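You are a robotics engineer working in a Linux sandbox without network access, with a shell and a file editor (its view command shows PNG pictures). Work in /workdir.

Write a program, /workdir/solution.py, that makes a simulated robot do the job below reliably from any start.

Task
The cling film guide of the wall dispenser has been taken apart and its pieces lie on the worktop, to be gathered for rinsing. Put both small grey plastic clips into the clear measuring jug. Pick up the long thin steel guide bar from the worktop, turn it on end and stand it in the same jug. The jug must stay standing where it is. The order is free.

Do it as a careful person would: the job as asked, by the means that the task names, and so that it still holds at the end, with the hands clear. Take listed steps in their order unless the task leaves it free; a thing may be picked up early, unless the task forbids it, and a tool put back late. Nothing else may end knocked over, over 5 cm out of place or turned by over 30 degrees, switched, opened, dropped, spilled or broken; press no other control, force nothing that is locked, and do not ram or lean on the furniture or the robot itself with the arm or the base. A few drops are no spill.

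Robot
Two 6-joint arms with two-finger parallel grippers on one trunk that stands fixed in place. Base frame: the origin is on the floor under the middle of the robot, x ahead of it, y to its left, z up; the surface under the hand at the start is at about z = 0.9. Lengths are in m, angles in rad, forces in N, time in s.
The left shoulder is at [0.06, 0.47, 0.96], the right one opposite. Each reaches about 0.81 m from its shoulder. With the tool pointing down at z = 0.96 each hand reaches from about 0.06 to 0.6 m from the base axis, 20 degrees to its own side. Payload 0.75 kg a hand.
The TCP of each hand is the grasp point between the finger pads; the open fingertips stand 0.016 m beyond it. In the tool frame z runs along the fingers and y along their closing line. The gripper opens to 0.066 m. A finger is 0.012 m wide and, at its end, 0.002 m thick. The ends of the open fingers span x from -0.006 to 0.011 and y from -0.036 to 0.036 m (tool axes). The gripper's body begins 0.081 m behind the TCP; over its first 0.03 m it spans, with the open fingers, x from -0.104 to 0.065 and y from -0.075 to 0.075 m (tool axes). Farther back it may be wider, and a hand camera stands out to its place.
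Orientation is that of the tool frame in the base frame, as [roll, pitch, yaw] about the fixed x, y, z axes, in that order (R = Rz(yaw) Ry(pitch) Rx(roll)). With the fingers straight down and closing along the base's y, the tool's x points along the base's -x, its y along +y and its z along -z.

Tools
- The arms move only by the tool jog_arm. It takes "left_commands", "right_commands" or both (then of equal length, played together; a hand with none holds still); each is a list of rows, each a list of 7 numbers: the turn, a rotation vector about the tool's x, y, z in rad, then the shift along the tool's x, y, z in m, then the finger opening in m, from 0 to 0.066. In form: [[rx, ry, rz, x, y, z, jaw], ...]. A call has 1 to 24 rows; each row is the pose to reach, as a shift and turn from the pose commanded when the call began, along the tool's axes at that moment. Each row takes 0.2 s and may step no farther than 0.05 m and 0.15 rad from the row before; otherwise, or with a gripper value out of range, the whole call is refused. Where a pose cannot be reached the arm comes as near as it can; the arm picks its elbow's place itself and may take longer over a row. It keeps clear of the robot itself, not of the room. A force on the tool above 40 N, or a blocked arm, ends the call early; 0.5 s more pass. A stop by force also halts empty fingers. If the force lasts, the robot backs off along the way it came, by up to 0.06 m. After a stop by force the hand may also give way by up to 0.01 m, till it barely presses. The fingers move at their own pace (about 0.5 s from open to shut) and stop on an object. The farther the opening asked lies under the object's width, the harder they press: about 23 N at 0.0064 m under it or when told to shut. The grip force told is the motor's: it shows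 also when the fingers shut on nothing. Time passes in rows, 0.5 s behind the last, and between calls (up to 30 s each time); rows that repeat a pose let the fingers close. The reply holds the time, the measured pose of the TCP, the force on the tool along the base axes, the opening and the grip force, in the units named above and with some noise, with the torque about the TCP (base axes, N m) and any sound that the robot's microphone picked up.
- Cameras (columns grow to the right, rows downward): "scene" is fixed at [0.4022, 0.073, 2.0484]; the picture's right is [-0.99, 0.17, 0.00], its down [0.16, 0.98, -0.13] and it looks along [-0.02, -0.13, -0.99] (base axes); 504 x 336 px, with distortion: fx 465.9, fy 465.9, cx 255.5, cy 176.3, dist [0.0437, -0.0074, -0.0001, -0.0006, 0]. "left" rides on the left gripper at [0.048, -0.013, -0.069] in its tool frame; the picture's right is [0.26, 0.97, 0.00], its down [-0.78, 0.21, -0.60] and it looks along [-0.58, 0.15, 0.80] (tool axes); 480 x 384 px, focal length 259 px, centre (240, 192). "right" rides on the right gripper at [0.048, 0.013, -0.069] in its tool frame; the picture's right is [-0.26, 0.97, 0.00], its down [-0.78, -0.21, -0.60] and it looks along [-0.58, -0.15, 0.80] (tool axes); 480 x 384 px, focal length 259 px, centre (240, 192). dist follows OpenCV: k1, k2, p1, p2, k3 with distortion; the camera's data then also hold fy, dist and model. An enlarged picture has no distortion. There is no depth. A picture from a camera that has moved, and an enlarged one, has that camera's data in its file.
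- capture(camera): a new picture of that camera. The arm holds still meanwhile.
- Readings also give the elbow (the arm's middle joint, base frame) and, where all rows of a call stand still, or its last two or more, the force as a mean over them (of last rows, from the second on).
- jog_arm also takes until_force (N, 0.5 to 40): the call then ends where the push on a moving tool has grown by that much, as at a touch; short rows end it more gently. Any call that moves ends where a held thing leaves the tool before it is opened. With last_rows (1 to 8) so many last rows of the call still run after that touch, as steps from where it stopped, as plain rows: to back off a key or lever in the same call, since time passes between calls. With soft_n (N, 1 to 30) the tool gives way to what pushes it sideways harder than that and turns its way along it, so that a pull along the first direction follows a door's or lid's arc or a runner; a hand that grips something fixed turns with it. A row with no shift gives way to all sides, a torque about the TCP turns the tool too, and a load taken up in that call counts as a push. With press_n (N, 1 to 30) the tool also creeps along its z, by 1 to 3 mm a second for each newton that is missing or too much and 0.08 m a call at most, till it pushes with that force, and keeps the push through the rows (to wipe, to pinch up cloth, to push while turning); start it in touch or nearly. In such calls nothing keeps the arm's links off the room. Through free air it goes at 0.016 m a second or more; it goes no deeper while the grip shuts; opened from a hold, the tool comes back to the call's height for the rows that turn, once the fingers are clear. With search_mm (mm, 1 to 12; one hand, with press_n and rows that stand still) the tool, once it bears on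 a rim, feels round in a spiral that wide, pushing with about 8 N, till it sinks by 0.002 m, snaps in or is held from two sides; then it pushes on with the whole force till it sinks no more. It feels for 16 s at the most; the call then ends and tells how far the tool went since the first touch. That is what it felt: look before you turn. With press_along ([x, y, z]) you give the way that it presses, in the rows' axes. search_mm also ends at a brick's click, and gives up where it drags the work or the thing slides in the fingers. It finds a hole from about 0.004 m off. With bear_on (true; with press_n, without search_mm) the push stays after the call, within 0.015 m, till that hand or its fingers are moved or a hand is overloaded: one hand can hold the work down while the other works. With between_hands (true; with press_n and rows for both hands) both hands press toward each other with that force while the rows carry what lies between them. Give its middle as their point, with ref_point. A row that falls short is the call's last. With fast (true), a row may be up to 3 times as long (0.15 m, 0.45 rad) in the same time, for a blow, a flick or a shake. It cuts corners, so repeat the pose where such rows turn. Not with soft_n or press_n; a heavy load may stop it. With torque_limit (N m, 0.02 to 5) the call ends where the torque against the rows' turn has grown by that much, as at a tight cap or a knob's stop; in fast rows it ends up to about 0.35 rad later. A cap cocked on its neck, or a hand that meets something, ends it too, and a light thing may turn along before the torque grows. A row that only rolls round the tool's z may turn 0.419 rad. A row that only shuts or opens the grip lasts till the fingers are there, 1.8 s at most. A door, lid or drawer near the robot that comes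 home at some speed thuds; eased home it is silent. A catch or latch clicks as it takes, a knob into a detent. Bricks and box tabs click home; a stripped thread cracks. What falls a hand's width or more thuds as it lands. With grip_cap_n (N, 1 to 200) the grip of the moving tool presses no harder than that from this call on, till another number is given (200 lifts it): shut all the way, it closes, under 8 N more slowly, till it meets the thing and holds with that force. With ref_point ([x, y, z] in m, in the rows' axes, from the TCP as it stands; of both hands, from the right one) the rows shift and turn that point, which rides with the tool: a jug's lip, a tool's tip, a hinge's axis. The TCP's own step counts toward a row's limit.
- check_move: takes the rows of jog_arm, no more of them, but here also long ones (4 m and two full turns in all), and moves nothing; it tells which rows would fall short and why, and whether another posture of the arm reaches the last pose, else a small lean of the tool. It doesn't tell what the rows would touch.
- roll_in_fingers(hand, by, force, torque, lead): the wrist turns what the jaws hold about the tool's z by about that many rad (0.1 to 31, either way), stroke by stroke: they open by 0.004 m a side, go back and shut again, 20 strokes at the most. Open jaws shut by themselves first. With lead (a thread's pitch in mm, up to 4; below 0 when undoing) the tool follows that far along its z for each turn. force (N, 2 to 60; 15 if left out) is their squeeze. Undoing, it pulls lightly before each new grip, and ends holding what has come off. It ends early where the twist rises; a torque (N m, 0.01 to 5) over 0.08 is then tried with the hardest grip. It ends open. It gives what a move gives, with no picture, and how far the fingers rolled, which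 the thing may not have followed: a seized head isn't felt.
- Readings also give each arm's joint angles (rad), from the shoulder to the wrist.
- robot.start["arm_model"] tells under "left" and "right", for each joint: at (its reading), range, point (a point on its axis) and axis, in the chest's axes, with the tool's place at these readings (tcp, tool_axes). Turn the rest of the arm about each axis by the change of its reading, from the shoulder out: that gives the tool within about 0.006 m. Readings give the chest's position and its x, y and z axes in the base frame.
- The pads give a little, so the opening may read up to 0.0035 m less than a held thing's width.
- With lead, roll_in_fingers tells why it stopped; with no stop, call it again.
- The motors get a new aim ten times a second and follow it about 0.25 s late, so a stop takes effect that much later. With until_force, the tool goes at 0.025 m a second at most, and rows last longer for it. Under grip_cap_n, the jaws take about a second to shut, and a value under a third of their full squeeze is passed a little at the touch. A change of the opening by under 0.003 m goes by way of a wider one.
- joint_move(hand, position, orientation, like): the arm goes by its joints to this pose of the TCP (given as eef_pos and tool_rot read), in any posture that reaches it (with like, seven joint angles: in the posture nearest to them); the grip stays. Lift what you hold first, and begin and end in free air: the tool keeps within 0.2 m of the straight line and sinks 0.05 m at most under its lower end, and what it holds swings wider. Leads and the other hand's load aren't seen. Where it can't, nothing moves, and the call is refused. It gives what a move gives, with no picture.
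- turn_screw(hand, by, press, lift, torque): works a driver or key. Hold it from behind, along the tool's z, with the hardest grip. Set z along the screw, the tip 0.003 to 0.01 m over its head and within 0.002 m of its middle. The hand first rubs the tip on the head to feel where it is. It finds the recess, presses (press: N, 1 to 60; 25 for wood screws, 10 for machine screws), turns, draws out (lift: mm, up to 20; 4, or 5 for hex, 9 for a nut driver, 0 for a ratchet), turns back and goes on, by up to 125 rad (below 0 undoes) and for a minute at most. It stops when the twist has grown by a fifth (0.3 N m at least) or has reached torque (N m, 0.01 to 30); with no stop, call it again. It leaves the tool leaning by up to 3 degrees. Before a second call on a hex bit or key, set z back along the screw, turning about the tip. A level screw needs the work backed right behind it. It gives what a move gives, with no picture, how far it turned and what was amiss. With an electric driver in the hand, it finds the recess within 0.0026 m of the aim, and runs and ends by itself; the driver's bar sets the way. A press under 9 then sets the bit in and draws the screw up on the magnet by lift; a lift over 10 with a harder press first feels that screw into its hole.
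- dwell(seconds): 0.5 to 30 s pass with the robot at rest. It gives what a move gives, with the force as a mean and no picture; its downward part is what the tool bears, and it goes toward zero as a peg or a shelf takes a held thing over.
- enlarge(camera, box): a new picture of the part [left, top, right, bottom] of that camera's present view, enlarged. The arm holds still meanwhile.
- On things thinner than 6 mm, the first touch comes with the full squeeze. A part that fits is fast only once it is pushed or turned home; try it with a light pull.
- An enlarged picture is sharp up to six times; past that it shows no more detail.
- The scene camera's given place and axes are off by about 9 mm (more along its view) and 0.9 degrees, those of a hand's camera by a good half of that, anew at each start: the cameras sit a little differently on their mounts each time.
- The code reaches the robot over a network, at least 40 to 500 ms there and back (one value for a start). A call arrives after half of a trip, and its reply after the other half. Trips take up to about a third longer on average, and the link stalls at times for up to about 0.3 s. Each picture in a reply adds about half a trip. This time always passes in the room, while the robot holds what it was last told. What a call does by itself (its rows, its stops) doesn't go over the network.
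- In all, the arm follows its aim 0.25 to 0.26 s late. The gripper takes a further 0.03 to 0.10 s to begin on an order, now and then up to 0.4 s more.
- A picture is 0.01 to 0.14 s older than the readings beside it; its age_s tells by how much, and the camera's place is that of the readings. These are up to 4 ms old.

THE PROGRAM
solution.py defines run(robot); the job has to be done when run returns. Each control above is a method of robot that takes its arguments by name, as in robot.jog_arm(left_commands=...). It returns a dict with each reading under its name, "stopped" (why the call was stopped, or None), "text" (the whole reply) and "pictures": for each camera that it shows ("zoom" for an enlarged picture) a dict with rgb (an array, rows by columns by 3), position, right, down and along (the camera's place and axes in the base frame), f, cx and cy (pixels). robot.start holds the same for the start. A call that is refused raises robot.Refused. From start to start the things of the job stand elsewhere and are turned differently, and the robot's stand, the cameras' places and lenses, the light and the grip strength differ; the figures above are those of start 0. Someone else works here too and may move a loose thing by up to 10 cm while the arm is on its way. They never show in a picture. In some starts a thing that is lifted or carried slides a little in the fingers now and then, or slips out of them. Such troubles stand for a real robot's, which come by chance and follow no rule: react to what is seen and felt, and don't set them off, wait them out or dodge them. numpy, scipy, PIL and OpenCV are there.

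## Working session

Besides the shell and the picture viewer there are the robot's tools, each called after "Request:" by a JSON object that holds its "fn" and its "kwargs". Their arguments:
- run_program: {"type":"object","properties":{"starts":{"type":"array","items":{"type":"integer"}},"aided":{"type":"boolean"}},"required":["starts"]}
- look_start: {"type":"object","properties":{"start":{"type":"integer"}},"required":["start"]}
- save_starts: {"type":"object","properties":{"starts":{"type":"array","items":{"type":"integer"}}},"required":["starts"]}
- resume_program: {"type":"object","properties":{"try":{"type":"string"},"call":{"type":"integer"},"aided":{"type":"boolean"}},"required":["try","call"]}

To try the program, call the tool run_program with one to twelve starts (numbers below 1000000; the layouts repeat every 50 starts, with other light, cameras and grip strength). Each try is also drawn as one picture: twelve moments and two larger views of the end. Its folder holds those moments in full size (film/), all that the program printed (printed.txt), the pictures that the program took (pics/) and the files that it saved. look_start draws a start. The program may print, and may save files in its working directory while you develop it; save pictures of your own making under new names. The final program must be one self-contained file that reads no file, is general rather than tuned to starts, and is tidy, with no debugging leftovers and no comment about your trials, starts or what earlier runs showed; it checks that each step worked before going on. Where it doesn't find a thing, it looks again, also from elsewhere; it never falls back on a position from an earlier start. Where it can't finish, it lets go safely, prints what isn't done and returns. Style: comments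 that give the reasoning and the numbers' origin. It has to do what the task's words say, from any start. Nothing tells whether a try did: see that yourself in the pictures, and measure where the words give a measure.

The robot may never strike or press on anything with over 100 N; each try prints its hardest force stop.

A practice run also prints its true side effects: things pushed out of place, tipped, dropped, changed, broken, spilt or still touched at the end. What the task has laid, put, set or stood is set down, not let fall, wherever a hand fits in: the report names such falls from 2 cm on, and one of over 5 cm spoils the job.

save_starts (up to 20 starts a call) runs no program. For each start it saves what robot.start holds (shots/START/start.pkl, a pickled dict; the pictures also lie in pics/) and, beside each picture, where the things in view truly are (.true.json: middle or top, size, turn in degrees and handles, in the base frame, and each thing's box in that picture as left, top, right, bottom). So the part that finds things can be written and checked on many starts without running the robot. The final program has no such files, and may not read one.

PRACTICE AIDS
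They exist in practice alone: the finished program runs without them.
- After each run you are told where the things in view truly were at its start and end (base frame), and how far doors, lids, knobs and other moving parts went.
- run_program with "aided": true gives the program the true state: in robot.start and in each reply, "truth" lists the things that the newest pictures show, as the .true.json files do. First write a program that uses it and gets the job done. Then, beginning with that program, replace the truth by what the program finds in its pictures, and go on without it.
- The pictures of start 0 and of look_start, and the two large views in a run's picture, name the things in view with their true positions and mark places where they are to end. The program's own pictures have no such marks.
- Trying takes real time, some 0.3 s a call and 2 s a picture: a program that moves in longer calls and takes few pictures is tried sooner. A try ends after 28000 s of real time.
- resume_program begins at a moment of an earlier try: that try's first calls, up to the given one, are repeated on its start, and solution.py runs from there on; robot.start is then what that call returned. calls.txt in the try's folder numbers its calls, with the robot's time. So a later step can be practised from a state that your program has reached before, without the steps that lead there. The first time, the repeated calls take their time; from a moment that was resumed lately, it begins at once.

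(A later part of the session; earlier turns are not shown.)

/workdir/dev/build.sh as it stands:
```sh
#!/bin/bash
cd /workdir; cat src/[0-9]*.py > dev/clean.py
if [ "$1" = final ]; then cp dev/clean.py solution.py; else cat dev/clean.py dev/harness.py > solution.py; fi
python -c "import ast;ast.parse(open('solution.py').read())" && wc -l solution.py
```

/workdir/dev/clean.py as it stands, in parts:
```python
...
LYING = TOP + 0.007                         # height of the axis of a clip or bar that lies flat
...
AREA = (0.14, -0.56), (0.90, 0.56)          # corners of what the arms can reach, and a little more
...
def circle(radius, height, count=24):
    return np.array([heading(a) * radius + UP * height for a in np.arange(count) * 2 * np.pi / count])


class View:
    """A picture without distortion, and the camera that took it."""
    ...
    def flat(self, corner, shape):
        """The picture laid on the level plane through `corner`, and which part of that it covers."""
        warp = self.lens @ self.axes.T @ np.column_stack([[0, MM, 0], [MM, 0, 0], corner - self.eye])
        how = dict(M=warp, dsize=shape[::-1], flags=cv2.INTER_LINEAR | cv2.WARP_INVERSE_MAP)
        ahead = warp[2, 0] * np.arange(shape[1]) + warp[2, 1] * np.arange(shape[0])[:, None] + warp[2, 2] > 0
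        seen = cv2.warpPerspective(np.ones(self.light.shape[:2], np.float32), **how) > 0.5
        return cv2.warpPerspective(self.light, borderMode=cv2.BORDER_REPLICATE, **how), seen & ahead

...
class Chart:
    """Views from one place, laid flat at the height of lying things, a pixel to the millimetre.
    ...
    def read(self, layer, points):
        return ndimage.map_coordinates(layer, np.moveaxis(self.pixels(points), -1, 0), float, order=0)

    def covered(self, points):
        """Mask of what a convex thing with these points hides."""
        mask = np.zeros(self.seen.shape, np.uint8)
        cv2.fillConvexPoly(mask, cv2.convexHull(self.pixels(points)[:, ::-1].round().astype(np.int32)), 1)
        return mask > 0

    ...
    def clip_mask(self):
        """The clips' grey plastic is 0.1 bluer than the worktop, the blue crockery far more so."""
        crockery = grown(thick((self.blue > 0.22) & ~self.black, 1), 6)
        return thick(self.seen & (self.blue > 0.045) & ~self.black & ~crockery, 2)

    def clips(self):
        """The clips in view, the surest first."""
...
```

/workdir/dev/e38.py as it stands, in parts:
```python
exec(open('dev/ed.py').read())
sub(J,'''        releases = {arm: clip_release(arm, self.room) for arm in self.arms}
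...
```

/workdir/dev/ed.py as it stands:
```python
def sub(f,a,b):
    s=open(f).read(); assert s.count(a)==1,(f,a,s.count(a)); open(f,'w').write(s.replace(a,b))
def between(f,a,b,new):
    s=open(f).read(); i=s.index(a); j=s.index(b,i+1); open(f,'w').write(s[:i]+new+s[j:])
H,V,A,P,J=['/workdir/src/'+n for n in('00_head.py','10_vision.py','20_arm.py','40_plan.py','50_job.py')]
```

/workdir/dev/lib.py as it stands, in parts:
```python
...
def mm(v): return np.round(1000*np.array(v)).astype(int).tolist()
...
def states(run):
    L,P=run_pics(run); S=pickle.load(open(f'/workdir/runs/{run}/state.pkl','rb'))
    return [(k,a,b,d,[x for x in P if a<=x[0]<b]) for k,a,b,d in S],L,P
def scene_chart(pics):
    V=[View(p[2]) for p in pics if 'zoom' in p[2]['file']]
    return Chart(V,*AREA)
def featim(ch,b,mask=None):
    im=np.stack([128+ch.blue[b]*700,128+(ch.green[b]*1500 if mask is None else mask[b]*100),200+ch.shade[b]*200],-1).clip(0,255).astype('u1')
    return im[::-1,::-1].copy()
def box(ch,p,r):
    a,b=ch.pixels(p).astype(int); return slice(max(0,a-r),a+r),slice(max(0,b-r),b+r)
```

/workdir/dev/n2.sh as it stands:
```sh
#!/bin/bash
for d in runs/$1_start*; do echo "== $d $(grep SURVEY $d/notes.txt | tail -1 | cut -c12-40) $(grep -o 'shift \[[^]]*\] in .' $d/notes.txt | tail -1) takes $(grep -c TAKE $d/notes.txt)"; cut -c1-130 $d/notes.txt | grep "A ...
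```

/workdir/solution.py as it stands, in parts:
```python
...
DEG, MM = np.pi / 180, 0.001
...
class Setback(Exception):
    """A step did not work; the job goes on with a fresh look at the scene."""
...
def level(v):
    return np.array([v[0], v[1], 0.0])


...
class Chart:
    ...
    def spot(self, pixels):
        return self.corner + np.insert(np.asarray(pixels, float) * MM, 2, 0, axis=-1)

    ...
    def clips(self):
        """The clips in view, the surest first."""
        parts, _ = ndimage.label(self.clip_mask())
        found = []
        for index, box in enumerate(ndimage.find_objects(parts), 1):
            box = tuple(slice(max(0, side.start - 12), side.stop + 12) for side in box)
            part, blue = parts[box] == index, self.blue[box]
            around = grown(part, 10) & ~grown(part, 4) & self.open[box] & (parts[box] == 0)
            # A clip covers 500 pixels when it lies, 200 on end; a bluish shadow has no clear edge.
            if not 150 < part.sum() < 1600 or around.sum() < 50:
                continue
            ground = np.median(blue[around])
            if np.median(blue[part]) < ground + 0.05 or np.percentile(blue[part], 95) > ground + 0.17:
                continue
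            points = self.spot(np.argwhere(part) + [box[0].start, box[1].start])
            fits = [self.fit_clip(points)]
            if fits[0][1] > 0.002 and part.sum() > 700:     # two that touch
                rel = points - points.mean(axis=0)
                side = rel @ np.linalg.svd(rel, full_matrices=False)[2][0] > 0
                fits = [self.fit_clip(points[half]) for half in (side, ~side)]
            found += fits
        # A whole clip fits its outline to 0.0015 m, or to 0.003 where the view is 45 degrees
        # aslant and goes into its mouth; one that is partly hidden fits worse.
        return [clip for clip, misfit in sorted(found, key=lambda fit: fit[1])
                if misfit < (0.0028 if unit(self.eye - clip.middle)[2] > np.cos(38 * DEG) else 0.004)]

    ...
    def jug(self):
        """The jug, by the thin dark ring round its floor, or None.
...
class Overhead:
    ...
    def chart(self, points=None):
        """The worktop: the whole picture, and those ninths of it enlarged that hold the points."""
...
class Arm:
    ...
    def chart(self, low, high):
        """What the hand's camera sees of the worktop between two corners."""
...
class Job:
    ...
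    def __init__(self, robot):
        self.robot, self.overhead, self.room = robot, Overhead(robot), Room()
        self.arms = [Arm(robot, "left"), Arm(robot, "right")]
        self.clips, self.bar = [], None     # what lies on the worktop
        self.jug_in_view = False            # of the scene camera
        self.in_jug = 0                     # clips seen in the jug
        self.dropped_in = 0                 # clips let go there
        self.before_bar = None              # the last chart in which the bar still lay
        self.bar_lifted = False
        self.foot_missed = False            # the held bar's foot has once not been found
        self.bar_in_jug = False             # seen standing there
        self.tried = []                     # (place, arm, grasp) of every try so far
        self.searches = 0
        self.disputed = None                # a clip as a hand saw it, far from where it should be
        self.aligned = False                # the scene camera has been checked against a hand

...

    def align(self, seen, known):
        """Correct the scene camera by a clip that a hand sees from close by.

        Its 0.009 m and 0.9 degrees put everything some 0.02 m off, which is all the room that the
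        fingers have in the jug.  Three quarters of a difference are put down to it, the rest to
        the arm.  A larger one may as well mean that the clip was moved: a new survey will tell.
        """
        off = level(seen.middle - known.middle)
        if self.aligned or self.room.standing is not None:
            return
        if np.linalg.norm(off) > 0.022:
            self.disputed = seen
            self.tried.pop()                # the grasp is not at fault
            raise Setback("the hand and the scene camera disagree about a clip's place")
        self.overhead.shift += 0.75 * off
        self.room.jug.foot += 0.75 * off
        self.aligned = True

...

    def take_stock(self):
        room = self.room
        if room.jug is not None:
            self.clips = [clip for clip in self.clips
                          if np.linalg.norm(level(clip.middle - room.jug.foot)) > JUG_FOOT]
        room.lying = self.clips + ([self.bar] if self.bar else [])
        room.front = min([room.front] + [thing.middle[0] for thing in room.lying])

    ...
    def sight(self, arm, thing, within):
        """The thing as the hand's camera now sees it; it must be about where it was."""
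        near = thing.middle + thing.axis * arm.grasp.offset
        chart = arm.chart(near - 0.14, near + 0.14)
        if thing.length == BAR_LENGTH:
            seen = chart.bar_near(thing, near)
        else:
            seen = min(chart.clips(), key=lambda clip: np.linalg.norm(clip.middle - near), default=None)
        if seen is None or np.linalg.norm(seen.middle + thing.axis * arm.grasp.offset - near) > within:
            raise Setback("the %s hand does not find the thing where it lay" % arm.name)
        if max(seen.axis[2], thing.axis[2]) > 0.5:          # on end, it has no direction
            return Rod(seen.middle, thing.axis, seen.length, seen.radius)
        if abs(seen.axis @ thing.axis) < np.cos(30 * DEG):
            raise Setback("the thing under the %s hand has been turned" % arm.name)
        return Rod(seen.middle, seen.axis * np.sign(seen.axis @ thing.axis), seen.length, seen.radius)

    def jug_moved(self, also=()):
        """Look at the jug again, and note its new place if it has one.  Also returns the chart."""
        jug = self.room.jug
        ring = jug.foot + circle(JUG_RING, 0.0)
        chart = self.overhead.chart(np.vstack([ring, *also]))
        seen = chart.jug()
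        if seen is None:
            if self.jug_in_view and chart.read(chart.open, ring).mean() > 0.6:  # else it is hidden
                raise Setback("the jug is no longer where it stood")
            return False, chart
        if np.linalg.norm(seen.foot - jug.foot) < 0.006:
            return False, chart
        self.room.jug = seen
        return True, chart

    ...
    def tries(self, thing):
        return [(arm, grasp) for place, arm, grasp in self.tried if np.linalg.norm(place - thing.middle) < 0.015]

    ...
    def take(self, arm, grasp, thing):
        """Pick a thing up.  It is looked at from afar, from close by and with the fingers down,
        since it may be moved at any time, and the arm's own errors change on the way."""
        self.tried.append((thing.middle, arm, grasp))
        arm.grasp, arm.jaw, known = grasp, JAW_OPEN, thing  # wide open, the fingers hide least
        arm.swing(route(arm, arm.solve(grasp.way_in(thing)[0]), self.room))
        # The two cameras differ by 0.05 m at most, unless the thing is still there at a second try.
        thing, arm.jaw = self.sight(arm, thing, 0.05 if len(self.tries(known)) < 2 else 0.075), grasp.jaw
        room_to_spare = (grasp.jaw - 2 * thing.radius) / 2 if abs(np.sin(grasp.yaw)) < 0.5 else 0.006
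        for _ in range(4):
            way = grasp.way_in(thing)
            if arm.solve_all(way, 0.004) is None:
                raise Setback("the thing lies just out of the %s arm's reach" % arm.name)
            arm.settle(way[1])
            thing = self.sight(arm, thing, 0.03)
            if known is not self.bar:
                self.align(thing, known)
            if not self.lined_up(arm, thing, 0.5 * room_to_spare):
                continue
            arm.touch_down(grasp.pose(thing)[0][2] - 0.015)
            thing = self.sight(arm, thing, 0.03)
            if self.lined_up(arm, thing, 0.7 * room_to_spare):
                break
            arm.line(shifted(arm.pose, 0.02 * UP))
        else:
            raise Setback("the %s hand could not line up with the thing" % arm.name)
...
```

```bash
cd /workdir && dev/n2.sh 018; cut -c1-220 runs/018_start57/notes.txt | grep -v "sight shift\|touch\|width"; echo; cut -c1-220 runs/018_start89/notes.txt | grep -v "touch\|width"
```

```text
== runs/018_start39 jug [671, -156] [-4, 2] bar N shift [9, -11] in 2 takes 4
 66 LAY_DOWN
167   AT FLOOR foot(side,lat,z) [-15, 1, 4] rim r 31 lean 18
== runs/018_start50 jug [594, -84] [-2, -8] bar N shift [8, -2] in 2 takes 4
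 68 LAY_DOWN
174   AT FLOOR foot(side,lat,z) [-13, 5, 4] rim r 33 lean 18
== runs/018_start57 jug [539, -84] [-3, 5] bar No shift [18, 36] in 2 takes 9
133 LAY_DOWN
239   AT FLOOR foot(side,lat,z) [-8, -3, 3] rim r 38 lean 18
== runs/018_start89 jug [673, -158] [-1, 0] bar N shift [-5, -7] in 2 takes 5
 92 LAY_DOWN
207   AT FLOOR foot(side,lat,z) [-20, 4, 4] rim r 26 lean 18
  8 SURVEY jug [521, -120] [-21, -31] bar [402, -34] [-17, -30] clips [[280, 161], [252, -183]] true [[308, 188, 907], [276, -148, 907]] shift [0, 0] in 0 standing False
  8 TAKE clip right [252, -183] [180.   0.   0.] 0.0 0.038 cost 0.1
 10 sight SETBACK the right hand does not find the thing where it lay
 10 take SETBACK the right hand does not find the thing where it lay
 10 RECOVER
 18 SURVEY jug [521, -120] [-21, -31] bar [402, -34] [-17, -30] clips [[280, 161], [252, -183]] true [[308, 188, 907], [276, -148, 907]] shift [0, 0] in 0 standing False
 18 TAKE clip left [280, 161] [0. 0. 0.] 0.0 0.038 cost 0.1
 20 sight SETBACK the left hand does not find the thing where it lay
 20 take SETBACK the left hand does not find the thing where it lay
 20 RECOVER
 28 SURVEY jug [521, -120] [-21, -31] bar [402, -34] [-17, -30] clips [[280, 161], [252, -183]] true [[308, 188, 907], [276, -148, 907]] shift [0, 0] in 0 standing False
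 28 TAKE clip right [252, -183] [180.   0.   0.] 0.0 0.038 cost 0.1
 34 sight SETBACK the right hand does not find the thing where it lay
 34 take SETBACK the right hand does not find the thing where it lay
 34 RECOVER
 44 SURVEY jug [521, -120] [-21, -31] bar [402, -34] [-17, -30] clips [[325, -210], [280, 161]] true [[308, 188, 907], [351, -175, 907]] shift [0, 0] in 0 standing False
 44 TAKE clip right [325, -210] [180.   0.   0.] 0.0 0.038 cost 0.1
 46 sight SETBACK the right hand does not find the thing where it lay
 46 take SETBACK the right hand does not find the thing where it lay
 46 RECOVER
 54 SURVEY jug [521, -120] [-21, -31] bar [402, -34] [-17, -30] clips [[325, -210], [280, 161]] true [[308, 188, 907], [351, -175, 907]] shift [0, 0] in 0 standing False
 54 TAKE clip right [325, -210] [180.   0.   0.] 0.0 0.038 cost 0.1
 61 take SETBACK the hand and the scene camera disagree about a clip's place
 61 RECOVER
 78 SURVEY jug [540, -84] [-2, 5] bar [421, 0] [1, 4] clips [[343, -174], [298, 197]] true [[308, 188, 907], [351, -175, 907]] shift [18, 36] in 0 standing False
 78 TAKE clip right [343, -174] [180.   0.   0.] 0.0 0.038 cost 0.1
 94 PUT_IN_JUG
106   ! heard: thud
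117 SURVEY jug [540, -84] [-2, 5] bar [421, 2] [1, 6] clips [[298, 197], [692, -146]] true [[308, 188, 907], [534, -100, 912]] shift [18, 36] in 1 standing False
117 TAKE clip left [298, 197] [0. 0. 0.] 0.0 0.038 cost 0.1
133 LAY_DOWN
150 SURVEY jug [540, -84] [-2, 5] bar [421, 2] [1, 6] clips [[267, -5]] true [[276, -10, 907], [534, -100, 912]] shift [18, 36] in 1 standing False
150 TAKE clip right [267, -5] [180.   0.   0.] 0.0 0.038 cost 0.0
165 PUT_IN_JUG
190 SURVEY jug [539, -84] [-3, 5] bar [421, 2] [1, 6] clips [[692, -147]] true [[563, -97, 912], [530, -108, 910]] shift [18, 36] in 2 standing False
190 TAKE bar left [421, 2] [ 0. 15.  0.] 0.05 0.038 cost 1.7
209 STAND_IN_JUG
219   foot seen off [12, -13] true off [8, -13, 1]
226   foot seen off [-2, 1] true off [-5, -2, 1]
239   AT FLOOR foot(side,lat,z) [-8, -3, 3] rim r 38 lean 18
252 SURVEY jug [539, -84] [-3, 5] bar None None clips [[692, -147], [690, -46]] true [[565, -96, 912], [530, -108, 910]] shift [18, 36] in 2 standing True

 11 SURVEY jug [680, -151] [4, 7] bar [454, -120] [7, 11] clips [[521, -42], [462, 160]] true [[515, -51, 907]] shift [0, 0] in 0 standing False
 11 TAKE clip right [521, -42] [  0. -22.   0.] 0.0 0.038 cost 1.5
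 13   sight shift [-6, -12] off(tool) [18, -2] h 92 ang 1
 18 sight SETBACK the right hand does not find the thing where it lay
 18 take SETBACK the right hand does not find the thing where it lay
 18 RECOVER
 31 SURVEY jug [680, -151] [4, 7] bar [454, -120] [7, 11] clips [[559, -98], [462, 160]] true [[553, -107, 907]] shift [0, 0] in 0 standing False
 31 TAKE clip right [559, -98] [-18. -22.   0.] 0.0 0.038 cost 2.7
 34   sight shift [-6, -10] off(tool) [25, 6] h 92 ang 3
 37   sight shift [-1, 1] off(tool) [-2, -1] h 30 ang 0
 41   sight shift [0, 1] off(tool) [-1, -2] h 2 ang 0
 45 PUT_IN_JUG
 62   ! heard: thud
 77 SURVEY jug [675, -157] [-1, 1] bar [450, -128] [3, 3] clips [[456, 153]] true [[666, -139, 911]] shift [-5, -7] in 1 standing False
 77 TAKE clip left [456, 153] [90. 33.  0.] 0.0 0.052 cost 5.3
 79   sight shift [-4, -1] off(tool) [-37, -7] h 90 ang 1
 83   sight shift [0, 1] off(tool) [1, 1] h 30 ang 0
 88   sight shift [1, 1] off(tool) [3, 0] h 4 ang 3
 92 LAY_DOWN
112 SURVEY jug [675, -157] [-1, 1] bar [450, -128] [3, 3] clips [[520, -23]] true [[520, -26, 907], [666, -139, 911]] shift [-5, -7] in 1 standing False
112 TAKE clip right [520, -23] [180.  24.   0.] 0.0 0.038 cost 1.5
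114   sight shift [3, 0] off(tool) [-36, -3] h 93 ang 3
119   sight shift [-2, 1] off(tool) [0, 1] h 18 ang 1
122   sight shift [1, 1] off(tool) [-1, 2] h 4 ang 3
126 PUT_IN_JUG
142   ! heard: thud
157 SURVEY jug [675, -157] [-1, 1] bar [450, -128] [3, 3] clips [] true [[696, -144, 912], [653, -140, 911]] shift [-5, -7] in 2 standing False
157 TAKE bar right [450, -128] [180.  25.   0.] -0.03 0.038 cost 0.1
159   sight shift [-4, 0] off(tool) [-34, 1] h 97 ang 1
164   sight shift [2, 0] off(tool) [-1, -5] h 28 ang 4
169   sight shift [-5, 0] off(tool) [1, 2] h 3 ang 5
175 STAND_IN_JUG
186   foot seen off [13, 5] true off [12, 6, 2]
192   foot seen off [-2, 3] true off [-1, 2, 2]
207   AT FLOOR foot(side,lat,z) [-20, 4, 4] rim r 26 lean 18
223 SURVEY jug [673, -158] [-1, 0] bar None None clips [] true [[691, -140, 912], [651, -140, 911]] shift [-5, -7] in 2 standing True
```

```bash
cd /workdir && cat > dev/v27.py <<'EOF'
exec(open('dev/lib.py').read())
S,L,P=states('018_start57'); sv=[s for s in S if s[0]=='survey'][-1]
V=[View(p[2]) for p in sv[4] if 'zoom' in p[2]['file']]; ch=Chart(V,*AREA)
C=ch.clips(); print([mm(c.middle) for c in C])
b=(slice(330,640),slice(300,620))
light=V[0].flat(ch.corner,ch.seen.shape)[0]
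for v in V[1:]:
    p,s=v.flat(ch.corner,ch.seen.shape); light[s]=p[s]
im=(np.exp(light[b])-6).clip(0,255).astype('u1')[::-1,::-1]
cv2.imwrite('dev/m.png',cv2.resize(np.hstack([im[...,::-1],featim(ch,b,ch.clip_mask())]),None,fx=2,fy=2))
EOF
python dev/v27.py
```

```text
[[673, -182, 907], [547, -124, 907], [672, -82, 907]]
```

View /workdir/dev/m.png

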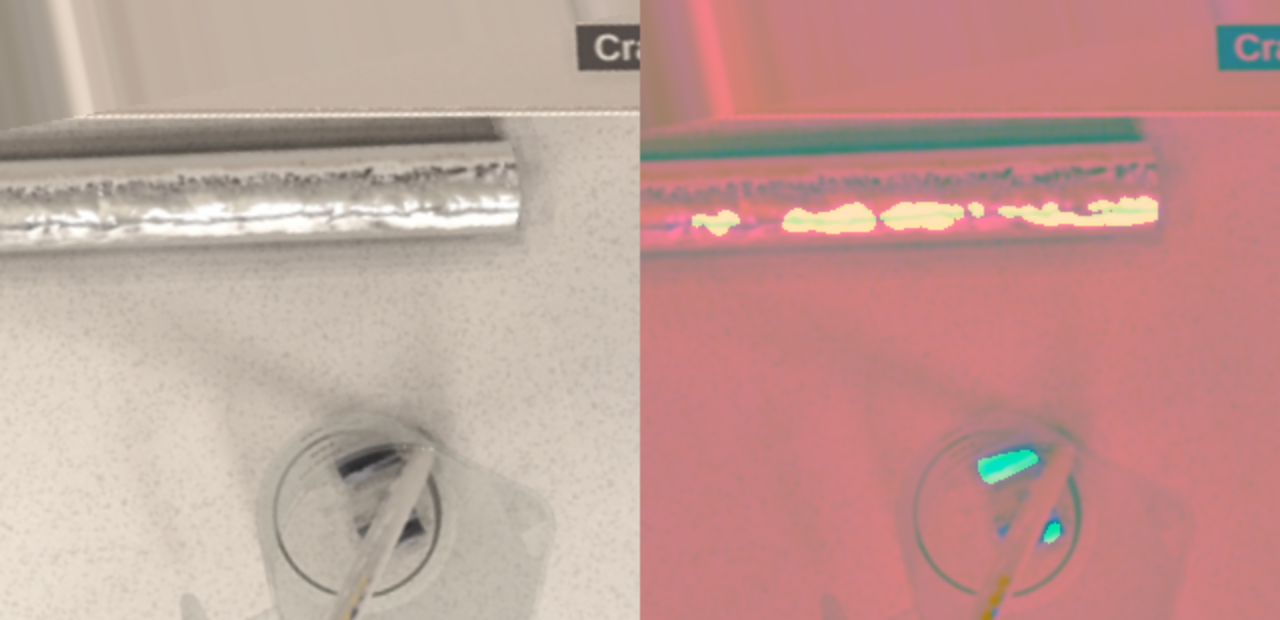

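```bash
cd /workdir && cat > dev/v28.py <<'EOF'
exec(open('dev/lib.py').read())
runs=sorted(os.path.basename(d) for d in glob.glob('runs/01[5-8]_start*'))[int(sys.argv[1])::2]
for run in runs:
    S,L,P=states(run); out=[]
    for kind,sv in [('S',[s for s in S if s[0]=='survey'][0])]+[('h',s) for s in S if s[0]=='sight' and s[3]['thing']['length']<0.1][:6]:
        if kind=='S': ch=scene_chart(sv[4])
        else:
            n=sv[3]['thing']['middle']; ch=Chart([View(sv[4][0][2])],n-0.14,n+0.14)
        m=ch.clip_mask()
        for c in ch.clips():
            k=m&ch.covered(c.middle+circle(0.016,0.0))
            if k.any(): out.append('%s%+.2f'%(kind if c.middle[0]<0.62 else 'X',np.percentile(ch.shade[k],25)))
    print(run[4:],' '.join(out),flush=True)
EOF
(python dev/v28.py 0 > /tmp/a.txt 2>&1 & python dev/v28.py 1 > /tmp/b.txt 2>&1; wait; cat /tmp/a.txt /tmp/b.txt)
```

```text
start10 S-0.48 S-0.24 h-0.39 h-0.47 h-0.54 h-0.42 h-0.42 h-0.58
start17 S-0.45 S-0.41 h-0.40 h-0.27 h-0.38 h-0.39 h-0.35 h-0.39
start19 S-0.26 S-0.35 h-0.30 h-0.38 h-0.40 h-0.54 h-0.21 h-0.34 h-0.15 h+0.18 h+0.16
start21 S-0.27 S-0.34 h-0.25 h-0.35 h-0.48 h-0.29 h-0.33 h-0.65
start23 S-0.29 S-0.54 h-0.66 h-0.26 h-0.30 h-0.42 h-0.24
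start24 S-0.21 S-0.24 h-0.31 h-0.19 h-0.24 h-0.19 h-0.29 h-0.21
start26 S-0.24 S-0.27 h-0.24 h-0.25 h-0.32 h-0.25 h-0.45 h-0.18
start28 S-0.35 S-0.43 h-0.42 h-0.30 h-0.47 h-0.32 h-0.48
start30 S-0.48 S-0.45 h-0.37 h-0.47 h-0.41 h-0.23 h-0.47 h-0.59 h-0.45
start32 S-0.40 S-0.49 h-0.37 h-0.43 h-0.42 h-0.41 h-0.44 h-0.61
start34 S-0.42 S-0.49 h-0.37 h-0.61 h-0.47 h-0.73 h-0.62 h-0.37 h-0.17 h-0.36
start36 S-0.27 S-0.38 h-0.22 h-0.51 h-0.30 h-0.30 h-0.46 h-0.59
start38 S-0.20 S-0.34 h-0.24 h-0.62 h-0.27 h-0.62 h-0.29 h-0.48 h-0.63
start39 S-0.36 S-0.27 h-0.40 h-0.56 h-0.69 h-0.25 h-0.15 h-0.30
start57 S-0.27 S-0.39 h-0.31 h-0.31 h-0.30 h-0.33 h-0.25 h-0.24
start15 S-0.44 S-0.42 S-0.72 h-0.36 h-0.29 h-0.46 h-0.39 h-0.29 h-0.25 h-0.48 h-0.40 h-0.64 h-0.49 h-0.22
start18 S-0.29 S-0.35 h-0.35 h-0.32 h-0.41 h-0.16 h-0.57 h-0.27 h-0.31 h-0.48
start20 S-0.42 S-0.45 h-0.35 h-0.31 h-0.24 h-0.29 h-0.30 h-0.41 h-0.35 h-0.35
start22 S-0.20 S-0.23 h-0.25 h-0.23 h-0.36 h-0.63 h-0.24
start24 S-0.21 S-0.24 h-0.30 h-0.24 h-0.43 h-0.26 h-0.25 h-0.41
start25 S-0.25 S-0.19 X+0.20 h-0.32 h-0.52 h-0.39 h-0.27 h-0.25 h-0.50 h-0.40 h-0.68 h-0.49 h-0.20
start27 S-0.23 S-0.23 h-0.20 h-0.34 h-0.61 h-0.21 h-0.23 h-0.37
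start29 S-0.32 S-0.24 h-0.29 h-0.37 h+0.13 h-0.51 h-0.34 h-0.37 h-0.59
start31 S-0.25 S-0.37 h-0.31 h-0.30 h-0.40 h-0.31 h-0.25 h-0.39 h-0.54 h-0.24
start33 S-0.43 S-0.37 h-0.25 h-0.46 h-0.26 h-0.35 h-0.44 h-0.28
start35 S-0.22 S-0.25 S-0.24 h-0.34 h-0.46 h-0.24 h-0.53 h-0.36 h-0.09 h-0.24 h+0.24 h+0.25 h-0.25
start37 S-0.27 S-0.29 h-0.48 h-0.52 h-0.50 h-0.25 h-0.37 h-0.59
start39 S-0.36 S-0.27 h-0.41 h-0.55 h-0.71
start50 S-0.22 S-0.27 h-0.29 h+0.13 h-0.34 h-0.46 h-0.40 h+0.28 h-0.42 h-0.61
start89 S-0.31 S-0.24 h-0.33 h-0.26 h-0.35 h-0.56 h-0.20
```

```bash
cd /workdir && cat > dev/e39.py <<'EOF'
exec(open('dev/ed.py').read())
sub(V,'''            points = self.spot(np.argwhere(part) + [box[0].start, box[1].start])
''','''            if np.percentile(self.shade[box][part], 25) > 0:    # a glint; grey is darker than the worktop
                continue
            points = self.spot(np.argwhere(part) + [box[0].start, box[1].start])
''')
between(J,"    def align(self","    def take_stock(",'''    def align(self, seen, known, close):
        """Correct the scene camera by a clip that a hand sees, from afar or from `close` by.

        Its 0.009 m and 0.9 degrees put everything some 0.02 m off, which is all the room that the
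        fingers have in the jug.  Three quarters of a difference are put down to it, the rest to
        the arm.  A larger one may as well mean that the clip was moved: a new survey will tell.
        """
        off = level(seen.middle - known.middle)
        if self.aligned or known is self.bar or self.room.standing is not None:
            return
        if np.linalg.norm(off) > (0.022 if close else 0.04):
            self.disputed = known, off
            self.tried.pop()                # the grasp is not at fault
            raise Setback("the hand and the scene camera disagree about a clip's place")
        if close:
            self.overhead.shift += 0.75 * off
            self.room.jug.foot += 0.75 * off
            self.aligned = True

    def settle_dispute(self, chart):
        """If the clip still lies where it did, the difference was the camera's error."""
        (known, off), self.disputed = self.disputed, None
        if all(np.linalg.norm(clip.middle - known.middle) > 0.008 for clip in chart.clips()):
            return chart
        self.overhead.shift += 0.75 * off
        return self.overhead.chart()

''')
sub(J,"self.disputed = None                # a clip as a hand saw it, far from where it should be","self.disputed = None                # a clip, and how far from its place a hand saw it")
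sub(J,'''        else:
            seen = min(chart.clips(), key=lambda clip: np.linalg.norm(clip.middle - near), default=None)
''','''        else:
            seen = self.which_clip(chart.clips(), thing)
''')
sub(J,'''    def jug_moved(self''','''    def which_clip(self, seen, clip):
        """The nearest of the seen clips; of two that lie close together, the one whose neighbour fits."""
        others = [other for other in self.clips if other is not clip] if clip in self.clips else []

        def misfit(candidate):
            off = candidate.middle - clip.middle
            return np.linalg.norm(off) + 2 * sum(
                min([0.025] + [np.linalg.norm(other.middle + off - each.middle) for each in seen]) for other in others)

        return min(seen, key=misfit, default=None)

    def jug_moved(self''')
sub(J,'''        # The two cameras differ by 0.05 m at most, unless the thing is still there at a second try.
        thing, arm.jaw = self.sight(arm, thing, 0.05 if len(self.tries(known)) < 2 else 0.075), grasp.jaw
''','''        # Once aligned, the cameras differ by under 0.05 m: what lies farther off has been moved.
        thing = self.sight(arm, thing, 0.05 if self.aligned and len(self.tries(known)) < 2 else 0.085)
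        self.align(thing, known, False)
        arm.jaw = grasp.jaw
''')
sub(J,'''            if known is not self.bar:
                self.align(thing, known)
''','''            self.align(thing, known, True)
''')
EOF
python dev/e39.py && dev/build.sh && cat > dev/f_slant.py <<'EOF'

# ---- dev: force the slanted stance
_bar_way=bar_way
def bar_way(jug,held,azimuth,spin,slant): return _bar_way(jug,held,azimuth,spin,max(slant,SL*DEG))
SL=8
EOF
cat dev/f_slant.py >> solution.py
```

```text
1636 solution.py
```

Request:
{"fn": "run_program", "kwargs": {"starts": [57,71,52,54,65], "aided": true}}

```text
start 57: the program ran to its end; ended at 300 s after 223 calls; force stops 0; side effects: none; picture: runs/019_start57/film.png
truly, at the start (base frame, m): film clip middle [0.309, 0.192, 0.907], turned -17.0 degrees; measuring jug middle [0.536, -0.077, 0.972], turned 116.0 degrees; film clip middle [0.278, -0.151, 0.907], turned -151.0 degrees; guide bar middle [0.42, -0.004, 0.907], turned 90.0 degrees; lid middle [0.59, 0.45, 0.959], turned -84.0 degrees; food box middle [0.59, 0.45, 0.93], turned -84.0 degrees; film clip's sprung half middle [0.307, 0.183, 0.908], turned to -6.0 degrees (shut -6.0, open 28.0); cherry tomato middle [0.594, -0.341, 0.922], turned -10.0 degrees; cherry tomato middle [0.61, -0.368, 0.922], turned -90.0 degrees; cereal bowl middle [0.61, -0.35, 0.934], turned -90.0 degrees; tomato middle [0.63, -0.56, 0.931], turned -90.0 degrees; film clip's sprung half middle [0.274, -0.143, 0.908], turned to -6.0 degrees (shut -6.0, open 28.0); side plate middle [0.62, -0.57, 0.91], turned -70.0 degrees; bread roll middle [0.59, 0.27, 0.923]; cherry tomato middle [0.626, -0.341, 0.922], turned -50.0 degrees
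truly, at the end (base frame, m): film clip middle [0.535, -0.055, 0.91], turned -172.0 degrees; measuring jug middle [0.537, -0.077, 0.972], turned 116.0 degrees; guide bar middle [0.495, -0.06, 1.059], turned 149.0 degrees; lid middle [0.59, 0.45, 0.959], turned -84.0 degrees; cherry tomato middle [0.594, -0.341, 0.922], turned -10.0 degrees; cherry tomato middle [0.61, -0.368, 0.922], turned -90.0 degrees; cereal bowl middle [0.61, -0.35, 0.934], turned -90.0 degrees; tomato middle [0.63, -0.56, 0.931], turned -90.0 degrees; side plate middle [0.62, -0.57, 0.91], turned -70.0 degrees; bread roll middle [0.59, 0.27, 0.923]; cherry tomato middle [0.626, -0.341, 0.922], turned -50.0 degrees
truly, parts that move: film clip's sprung half turns from -6 (shut) to 28 (open) degrees: -6 at the start, -6 to -6 on the way, -6 at the end; film clip's sprung half turns from -6 (shut) to 28 (open) degrees: -6 at the start, -6 to -6 on the way, -6 at the end; top right kitchen unit drawer slides from 0 (shut) to 575 (open) mm: 0 at the start, 0 to 0 on the way, 0 at the end; film clip's sprung half turns from -6 (shut) to 28 (open) degrees: -6.1 at the start, -6.1 to -6.1 on the way, -6.1 at the end; film clip's sprung half turns from -6 (shut) to 28 (open) degrees: -6.1 at the start, -6.1 to -6.1 on the way, -6.1 at the end; film clip's sprung half turns from -6 (shut) to 28 (open) degrees: -6.1 at the start, -6.1 to -6.1 on the way, -6.1 at the end; film clip's sprung half turns from -6 (shut) to 28 (open) degrees: -6.1 at the start, -6.1 to -6.1 on the way, -6.1 at the end; film clip's sprung half turns from -6 (shut) to 28 (open) degrees: -6.1 at the start, -6.1 to -6.1 on the way, -6.1 at the end
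setback: the hand and the scene camera disagree about a clip's place
setback: the left hand does not find the thing where it lay
done: both clips and the bar are in the jug

start 71: the program ran to its end; ended at 245 s after 181 calls; force stops 0; side effects: none; picture: runs/019_start71/film.png
truly, at the start (base frame, m): film clip middle [0.31, -0.012, 0.907], turned -54.0 degrees; measuring jug middle [0.583, -0.002, 0.972], turned -172.0 degrees; film clip middle [0.392, -0.265, 0.907], turned -164.0 degrees; guide bar middle [0.415, -0.002, 0.907], turned 106.0 degrees; film clip's sprung half middle [0.39, -0.256, 0.908], turned to -6.0 degrees (shut -6.0, open 28.0); lid middle [0.64, 0.45, 0.959], turned -84.0 degrees; food box middle [0.64, 0.45, 0.93], turned -84.0 degrees; cherry tomato middle [0.644, -0.341, 0.922], turned -10.0 degrees; cherry tomato middle [0.66, -0.368, 0.922], turned -90.0 degrees; cereal bowl middle [0.66, -0.35, 0.934], turned -90.0 degrees
truly, at the end (base frame, m): measuring jug middle [0.583, -0.002, 0.972], turned -172.0 degrees; film clip middle [0.567, 0.011, 0.91], turned -70.0 degrees; guide bar middle [0.561, 0.046, 1.062], turned 134.0 degrees; lid middle [0.64, 0.45, 0.959], turned -84.0 degrees; cherry tomato middle [0.644, -0.341, 0.922], turned -10.0 degrees
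truly, parts that move: film clip's sprung half turns from -6 (shut) to 28 (open) degrees: -6 at the start, -6 to -6 on the way, -6 at the end; film clip's sprung half turns from -6 (shut) to 28 (open) degrees: -6 at the start, -6 to -6 on the way, -6 at the end; film clip's sprung half turns from -6 (shut) to 28 (open) degrees: -6 at the start, -6 to -6 on the way, -6 at the end; film clip's sprung half turns from -6 (shut) to 28 (open) degrees: -6.1 at the start, -6.1 to -6.1 on the way, -6.1 at the end; film clip's sprung half turns from -6 (shut) to 28 (open) degrees: -6.1 at the start, -6.1 to -6.1 on the way, -6.1 at the end; film clip's sprung half turns from -6 (shut) to 28 (open) degrees: -6.1 at the start, -6.1 to -6.1 on the way, -6.1 at the end; film clip's sprung half turns from -6 (shut) to 28 (open) degrees: -6.1 at the start, -6.1 to -6.1 on the way, -6.1 at the end; film clip's sprung half turns from -6 (shut) to 28 (open) degrees: -6.1 at the start, -6.1 to -6.1 on the way, -6.1 at the end
setback: the hand and the scene camera disagree about a clip's place
done: both clips and the bar are in the jug

start 52: the program ran to its end; ended at 169 s after 176 calls; force stops 0; side effects: none; picture: runs/019_start52/film.png
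truly, at the start (base frame, m): film clip middle [0.324, 0.171, 0.907], turned 7.0 degrees; measuring jug middle [0.599, 0.047, 0.972], turned 41.0 degrees; film clip middle [0.321, 0.057, 0.907], turned 112.0 degrees; guide bar middle [0.368, -0.09, 0.907], turned 97.0 degrees; lid middle [0.64, 0.5, 0.959], turned -84.0 degrees; film clip's sprung half middle [0.325, 0.162, 0.908], turned to -6.0 degrees (shut -6.0, open 28.0); food box middle [0.64, 0.5, 0.93], turned -84.0 degrees; bread roll middle [0.64, 0.32, 0.923]; tomato middle [0.68, -0.51, 0.931], turned -90.0 degrees; side plate middle [0.67, -0.52, 0.91], turned -70.0 degrees
truly, at the end (base frame, m): film clip middle [0.569, 0.046, 0.911], turned -103.0 degrees; measuring jug middle [0.597, 0.047, 0.972], turned 41.0 degrees; film clip middle [0.603, 0.01, 0.911], turned 171.0 degrees; guide bar middle [0.532, 0.053, 1.059], turned 167.0 degrees; bread roll middle [0.64, 0.32, 0.923]; tomato middle [0.68, -0.51, 0.931], turned -90.0 degrees; side plate middle [0.67, -0.52, 0.91], turned -70.0 degrees
truly, parts that move: film clip's sprung half turns from -6 (shut) to 28 (open) degrees: -6 at the start, -6 to -6 on the way, -6 at the end; film clip's sprung half turns from -6 (shut) to 28 (open) degrees: -6 at the start, -6.1 to -6 on the way, -6.1 at the end; film clip's sprung half turns from -6 (shut) to 28 (open) degrees: -6 at the start, -6 to -6 on the way, -6 at the end; top right kitchen unit drawer slides from 0 (shut) to 575 (open) mm: 0 at the start, 0 to 0 on the way, 0 at the end; top left kitchen unit drawer slides from 0 (shut) to 575 (open) mm: 0 at the start, 0 to 0 on the way, 0 at the end; film clip's sprung half turns from -6 (shut) to 28 (open) degrees: -6.1 at the start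, -6.1 to -6.1 on the way, -6.1 at the end; film clip's sprung half turns from -6 (shut) to 28 (open) degrees: -6.1 at the start, -6.1 to -6.1 on the way, -6.1 at the end; film clip's sprung half turns from -6 (shut) to 28 (open) degrees: -6.1 at the start, -6.1 to -6.1 on the way, -6.1 at the end
done: both clips and the bar are in the jug

start 54: the program ran to its end; ended at 212 s after 174 calls; force stops 0; side effects: none; picture: runs/019_start54/film.png
truly, at the start (base frame, m): film clip middle [0.236, 0.082, 0.907], turned -102.0 degrees; measuring jug middle [0.541, 0.041, 0.972], turned -83.0 degrees; film clip middle [0.238, 0.032, 0.907], turned -74.0 degrees; guide bar middle [0.375, -0.103, 0.907], turned 72.0 degrees; lid middle [0.59, 0.5, 0.959], turned -84.0 degrees; food box middle [0.59, 0.5, 0.93], turned -84.0 degrees; bread roll middle [0.59, 0.32, 0.923]; tomato middle [0.63, -0.51, 0.931], turned -90.0 degrees; side plate middle [0.62, -0.52, 0.91], turned -70.0 degrees; cherry tomato middle [0.594, -0.291, 0.922], turned -10.0 degrees; cherry tomato middle [0.61, -0.318, 0.922], turned -90.0 degrees; cereal bowl middle [0.61, -0.3, 0.934], turned -90.0 degrees; cherry tomato middle [0.626, -0.291, 0.922], turned -50.0 degrees
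truly, at the end (base frame, m): film clip middle [0.539, 0.045, 0.91], turned 151.0 degrees; measuring jug middle [0.54, 0.041, 0.972], turned -83.0 degrees; film clip middle [0.555, 0.09, 0.912], turned 148.0 degrees; guide bar middle [0.487, 0.03, 1.059], turned 20.0 degrees; lid middle [0.59, 0.5, 0.959], turned -84.0 degrees; bread roll middle [0.59, 0.32, 0.923]; tomato middle [0.63, -0.51, 0.931], turned -90.0 degrees; side plate middle [0.62, -0.52, 0.91], turned -70.0 degrees; cherry tomato middle [0.594, -0.291, 0.922], turned -10.0 degrees; cherry tomato middle [0.61, -0.318, 0.922], turned -90.0 degrees; cereal bowl middle [0.61, -0.3, 0.934], turned -90.0 degrees; cherry tomato middle [0.626, -0.291, 0.922], turned -50.0 degrees
truly, parts that move: film clip's sprung half turns from -6 (shut) to 28 (open) degrees: -6 at the start, -6 to -6 on the way, -6 at the end; film clip's sprung half turns from -6 (shut) to 28 (open) degrees: -6 at the start, -6 to -6 on the way, -6 at the end; top right kitchen unit drawer slides from 0 (shut) to 575 (open) mm: 0 at the start, 0 to 0 on the way, 0 at the end; second right kitchen unit drawer slides from 0 (shut) to 575 (open) mm: 0 at the start, 0 to 0 on the way, 0 at the end; film clip's sprung half turns from -6 (shut) to 28 (open) degrees: -6.1 at the start, -6.1 to -6.1 on the way, -6.1 at the end; film clip's sprung half turns from -6 (shut) to 28 (open) degrees: -6.1 at the start, -6.1 to -6.1 on the way, -6.1 at the end; film clip's sprung half turns from -6 (shut) to 28 (open) degrees: -6.1 at the start, -6.1 to -6.1 on the way, -6.1 at the end; film clip's sprung half turns from -6 (shut) to 28 (open) degrees: -6.1 at the start, -6.1 to -6.1 on the way, -6.1 at the end
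setback: the hand and the scene camera disagree about a clip's place
done: both clips and the bar are in the jug

start 65: the program ran to its end; ended at 236 s after 190 calls; force stops 0; side effects: none; picture: runs/019_start65/film.png
truly, at the start (base frame, m): film clip middle [0.32, -0.055, 0.907], turned -98.0 degrees; measuring jug middle [0.557, -0.105, 0.972], turned 6.0 degrees; film clip middle [0.262, -0.081, 0.907], turned 122.0 degrees; guide bar middle [0.388, -0.007, 0.907], turned -88.0 degrees; lid middle [0.59, 0.45, 0.959], turned -84.0 degrees; food box middle [0.59, 0.45, 0.93], turned -84.0 degrees; cherry tomato middle [0.594, -0.341, 0.922], turned -10.0 degrees; cherry tomato middle [0.61, -0.368, 0.922], turned -90.0 degrees; cereal bowl middle [0.61, -0.35, 0.934], turned -90.0 degrees; tomato middle [0.63, -0.56, 0.931], turned -90.0 degrees; side plate middle [0.62, -0.57, 0.91], turned -70.0 degrees; cherry tomato middle [0.626, -0.341, 0.922], turned -50.0 degrees; bread roll middle [0.59, 0.27, 0.923]
truly, at the end (base frame, m): film clip middle [0.528, -0.084, 0.915], turned -41.0 degrees; measuring jug middle [0.556, -0.105, 0.972], turned 5.0 degrees; film clip middle [0.581, -0.12, 0.914], turned 72.0 degrees; guide bar middle [0.473, -0.112, 1.062], turned 2.0 degrees; lid middle [0.59, 0.45, 0.959], turned -84.0 degrees; food box middle [0.59, 0.45, 0.93], turned -84.0 degrees; cherry tomato middle [0.594, -0.341, 0.922], turned -10.0 degrees; cherry tomato middle [0.61, -0.368, 0.922], turned -90.0 degrees; cereal bowl middle [0.61, -0.35, 0.934], turned -90.0 degrees; tomato middle [0.63, -0.56, 0.931], turned -90.0 degrees; side plate middle [0.62, -0.57, 0.91], turned -70.0 degrees; cherry tomato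 middle [0.626, -0.341, 0.922], turned -50.0 degrees; bread roll middle [0.59, 0.27, 0.923]
truly, parts that move: film clip's sprung half turns from -6 (shut) to 28 (open) degrees: -6 at the start, -6.1 to -6 on the way, -6 at the end; film clip's sprung half turns from -6 (shut) to 28 (open) degrees: -6 at the start, -6 to -6 on the way, -6 at the end; film clip's sprung half turns from -6 (shut) to 28 (open) degrees: -6 at the start, -6 to -6 on the way, -6 at the end; film clip's sprung half turns from -6 (shut) to 28 (open) degrees: -6 at the start, -6 to -6 on the way, -6 at the end; film clip's sprung half turns from -6 (shut) to 28 (open) degrees: -6.1 at the start, -6.1 to -6.1 on the way, -6.1 at the end; dispenser lid turns from 0 (shut) to 102 (open) degrees: 101.7 at the start, 101.7 to 101.7 on the way, 101.7 at the end; film clip's sprung half turns from -6 (shut) to 28 (open) degrees: -6.1 at the start, -6.1 to -6.1 on the way, -6.1 at the end; film clip's sprung half turns from -6 (shut) to 28 (open) degrees: -6.1 at the start, -6.1 to -6.1 on the way, -6.1 at the end
setback: the right hand does not find the thing where it lay
setback: the hand and the scene camera disagree about a clip's place
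done: both clips and the bar are in the jug
```

```bash
cd /workdir && dev/n2.sh 019; for s in 57 71 54 65; do echo $s; grep "SURVEY\|SETBACK\|TAKE" runs/019_start$s/notes.txt | grep -v "take SETBACK the .* hand does" | cut -c1-200; done
```

```text
== runs/019_start52 jug [586, 34] [0, -4] bar Non shift [-4, 10] in 2 takes 3
162   AT FLOOR foot(side,lat,z) [-8, 2, 1] rim r 28 lean 14
== runs/019_start54 jug [533, 56] [-5, 2] bar Non shift [-25, -3] in 2 takes 4
162   AT FLOOR foot(side,lat,z) [-15, -5, 9] rim r 29 lean 18
== runs/019_start57 jug [543, -81] [0, 8] bar Non shift [21, 39] in 2 takes 6
113 LAY_DOWN
211   AT FLOOR foot(side,lat,z) [-12, 1, 3] rim r 34 lean 18
== runs/019_start65 jug [545, -114] [2, -8] bar N shift [-30, -12] in 2 takes 5
177   AT FLOOR foot(side,lat,z) [-4, 5, 1] rim r 43 lean 18
== runs/019_start71 jug [601, 2] [5, 2] bar None  shift [3, 31] in 2 takes 4
167   AT FLOOR foot(side,lat,z) [-14, -8, 5] rim r 30 lean 17
57
  8 SURVEY jug [521, -120] [-21, -31] bar [402, -34] [-17, -30] clips [[280, 161], [252, -183]] true [[308, 188, 907], [276, -148, 907]] shift [0, 0] in 0 standing False
  8 TAKE clip right [252, -183] [180.   0.   0.] 0.0 0.038 cost 0.1
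 10 take SETBACK the hand and the scene camera disagree about a clip's place
 25 SURVEY jug [537, -85] [-5, 4] bar [419, 0] [-1, 4] clips [[296, 196], [268, -148]] true [[308, 188, 907], [276, -148, 907]] shift [16, 35] in 0 standing False
 25 TAKE clip right [268, -148] [180.   0.   0.] 0.0 0.038 cost 0.1
 71 SURVEY jug [542, -80] [0, 9] bar [425, 6] [5, 10] clips [[301, 200]] true [[308, 188, 907], [541, -98, 912]] shift [21, 39] in 1 standing False
 71 TAKE clip left [301, 200] [0. 0. 0.] 0.0 0.038 cost 0.1
 78 sight SETBACK the left hand does not find the thing where it lay
 88 SURVEY jug [542, -80] [0, 9] bar [425, 6] [5, 10] clips [[280, 257]] true [[287, 244, 907], [541, -98, 912]] shift [21, 39] in 1 standing False
 88 TAKE clip left [280, 257] [0. 0. 0.] 0.0 0.038 cost 0.2
131 SURVEY jug [542, -80] [0, 9] bar [425, 6] [5, 10] clips [[269, -1]] true [[275, -10, 907], [541, -98, 912]] shift [21, 39] in 1 standing False
131 TAKE clip right [269, -1] [180.   0.   0.] 0.0 0.038 cost 0.0
170 SURVEY jug [542, -80] [0, 9] bar [425, 6] [5, 10] clips [] true [[533, -51, 910], [532, -100, 912]] shift [21, 39] in 2 standing False
170 TAKE bar left [425, 6] [ 0. 25.  0.] 0.03 0.038 cost 0.1
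224 SURVEY jug [543, -81] [0, 8] bar None None clips [] true [[534, -51, 910], [533, -100, 912]] shift [21, 39] in 2 standing True
71
 10 SURVEY jug [598, -29] [2, -29] bar [419, -30] [4, -28] clips [[390, -292], [307, -43], [179, 553]] true [[307, -14, 907], [391, -261, 907]] shift [0, 0] in 0 standing False
 10 TAKE clip right [390, -292] [180.   0.   0.] 0.0 0.038 cost 0.0
 15 take SETBACK the hand and the scene camera disagree about a clip's place
 36 SURVEY jug [601, -4] [5, -4] bar [421, -4] [6, -2] clips [[393, -266], [310, -18]] true [[307, -14, 907], [391, -261, 907]] shift [3, 25] in 0 standing False
 36 TAKE clip right [393, -266] [180.   0.   0.] 0.0 0.038 cost 0.0
 79 SURVEY jug [601, 2] [5, 2] bar [423, 0] [8, 2] clips [[311, -12]] true [[307, -14, 907], [565, 10, 910]] shift [3, 31] in 1 standing False
 79 TAKE clip right [311, -12] [180.   0.   0.] 0.0 0.038 cost 0.1
118 SURVEY jug [601, 2] [5, 2] bar [423, 0] [8, 2] clips [] true [[606, 2, 910], [563, 11, 910]] shift [3, 31] in 2 standing False
118 TAKE bar left [423, 0] [ 0. 25.  0.] 0.03 0.038 cost 0.1
182 SURVEY jug [601, 2] [5, 2] bar None None clips [] true [[622, -11, 910], [563, 10, 910]] shift [3, 31] in 2 standing True
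54
  8 SURVEY jug [559, 59] [20, 5] bar [396, -106] [22, -3] clips [[257, 83], [259, 33]] true [[232, 83, 907], [234, 31, 907]] shift [0, 0] in 0 standing False
  8 TAKE clip left [259, 33] [0. 0. 0.] 0.0 0.038 cost 0.0
 15 take SETBACK the hand and the scene camera disagree about a clip's place
 32 SURVEY jug [539, 57] [0, 3] bar [377, -110] [2, -7] clips [[237, 81], [239, 30]] true [[232, 83, 907], [234, 31, 907]] shift [-20, -2] in 0 standing False
 32 TAKE clip left [239, 30] [0. 0. 0.] 0.0 0.038 cost 0.0
 74 SURVEY jug [534, 56] [-5, 2] bar [373, -108] [-2, -5] clips [[232, 80]] true [[232, 83, 907], [560, 78, 912]] shift [-25, -3] in 1 standing False
 74 TAKE clip left [232, 80] [0. 0. 0.] 0.0 0.038 cost 0.1
116 SURVEY jug [534, 56] [-5, 2] bar [373, -108] [-2, -5] clips [] true [[540, 64, 912], [562, 81, 912]] shift [-25, -3] in 2 standing False
116 TAKE bar right [373, -108] [180.  25.   0.] -0.03 0.038 cost 0.1
175 SURVEY jug [533, 56] [-5, 2] bar None None clips [] true [[541, 48, 910], [557, 93, 912]] shift [-25, -3] in 2 standing True
65
  9 SURVEY jug [575, -102] [31, 5] bar [427, 2] [39, 9] clips [[299, -66], [350, -44]] true [[316, -54, 907], [265, -79, 907]] shift [0, 0] in 0 standing False
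  9 TAKE clip right [350, -44] [180.   0.   0.] 0.0 0.038 cost 0.1
 15 sight SETBACK the right hand does not find the thing where it lay
 26 SURVEY jug [575, -102] [31, 5] bar [427, 2] [39, 9] clips [[299, -66], [360, -118]] true [[328, -129, 907], [265, -79, 907]] shift [0, 0] in 0 standing False
 26 TAKE clip right [299, -66] [180.   0.   0.] 0.0 0.038 cost 0.1
 32 take SETBACK the hand and the scene camera disagree about a clip's place
 51 SURVEY jug [551, -111] [7, -4] bar [402, -6] [15, 1] clips [[336, -127], [275, -75]] true [[328, -129, 907], [265, -79, 907]] shift [-24, -9] in 0 standing False
 51 TAKE clip right [275, -75] [180.   0.   0.] 0.0 0.038 cost 0.1
 93 SURVEY jug [545, -114] [1, -7] bar [396, -10] [9, -3] clips [[331, -130]] true [[328, -129, 907], [582, -118, 912]] shift [-30, -12] in 1 standing False
 93 TAKE clip right [331, -130] [180.   0.   0.] 0.0 0.038 cost 0.2
133 SURVEY jug [546, -114] [2, -7] bar [396, -10] [9, -3] clips [] true [[526, -86, 915], [581, -119, 912]] shift [-30, -12] in 2 standing False
133 TAKE bar left [396, -10] [ 0. 15.  0.] 0.03 0.038 cost 0.7
191 SURVEY jug [545, -114] [2, -8] bar None None clips [] true [[526, -87, 915], [585, -121, 914]] shift [-30, -12] in 2 standing True
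```

```bash
cd /workdir && cat > dev/v27.py <<'EOF'
exec(open('dev/lib.py').read())
S,L,P=states(sys.argv[1]); sv=[s for s in S if s[0]=='survey'][int(sys.argv[2])]
V=[View(p[2]) for p in sv[4] if 'zoom' in p[2]['file']]; ch=Chart(V,*AREA)
C=ch.clips(); print([mm(c.middle) for c in C])
b=box(ch,np.array([float(sys.argv[3]),float(sys.argv[4]),LYING]),110)
light=V[0].flat(ch.corner,ch.seen.shape)[0]
for v in V[1:]:
    p,s=v.flat(ch.corner,ch.seen.shape); light[s]=p[s]
im=(np.exp(light[b])-6).clip(0,255).astype('u1')[::-1,::-1]
cv2.imwrite('dev/m.png',cv2.resize(np.hstack([im[...,::-1],featim(ch,b,ch.clip_mask())]),None,fx=2,fy=2))
EOF
python dev/v27.py 019_start71 0 0.2 0.48; grep -h SURVEY runs/01[5-9]*/notes.txt | grep -o "clips \[.*true" | grep -o "\[-\?[0-9]*, -\?[0-9]*\]" | tr -d '[],' | awk '$1<225||$1>600||$2>330||$2<-330' | sort | uniq -c
```

```text
[[390, -292, 907], [307, -43, 907], [179, 553, 907]]
      1 156 540
      1 179 553
      2 599 -340
      1 601 -429
      1 690 -306
      1 690 -46
      1 691 -306
      1 692 -146
      2 692 -147
      1 707 -153
      1 707 -154
      1 739 91
      1 740 89
      1 743 46
      1 754 -100
      3 754 -101
      1 773 -99
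```

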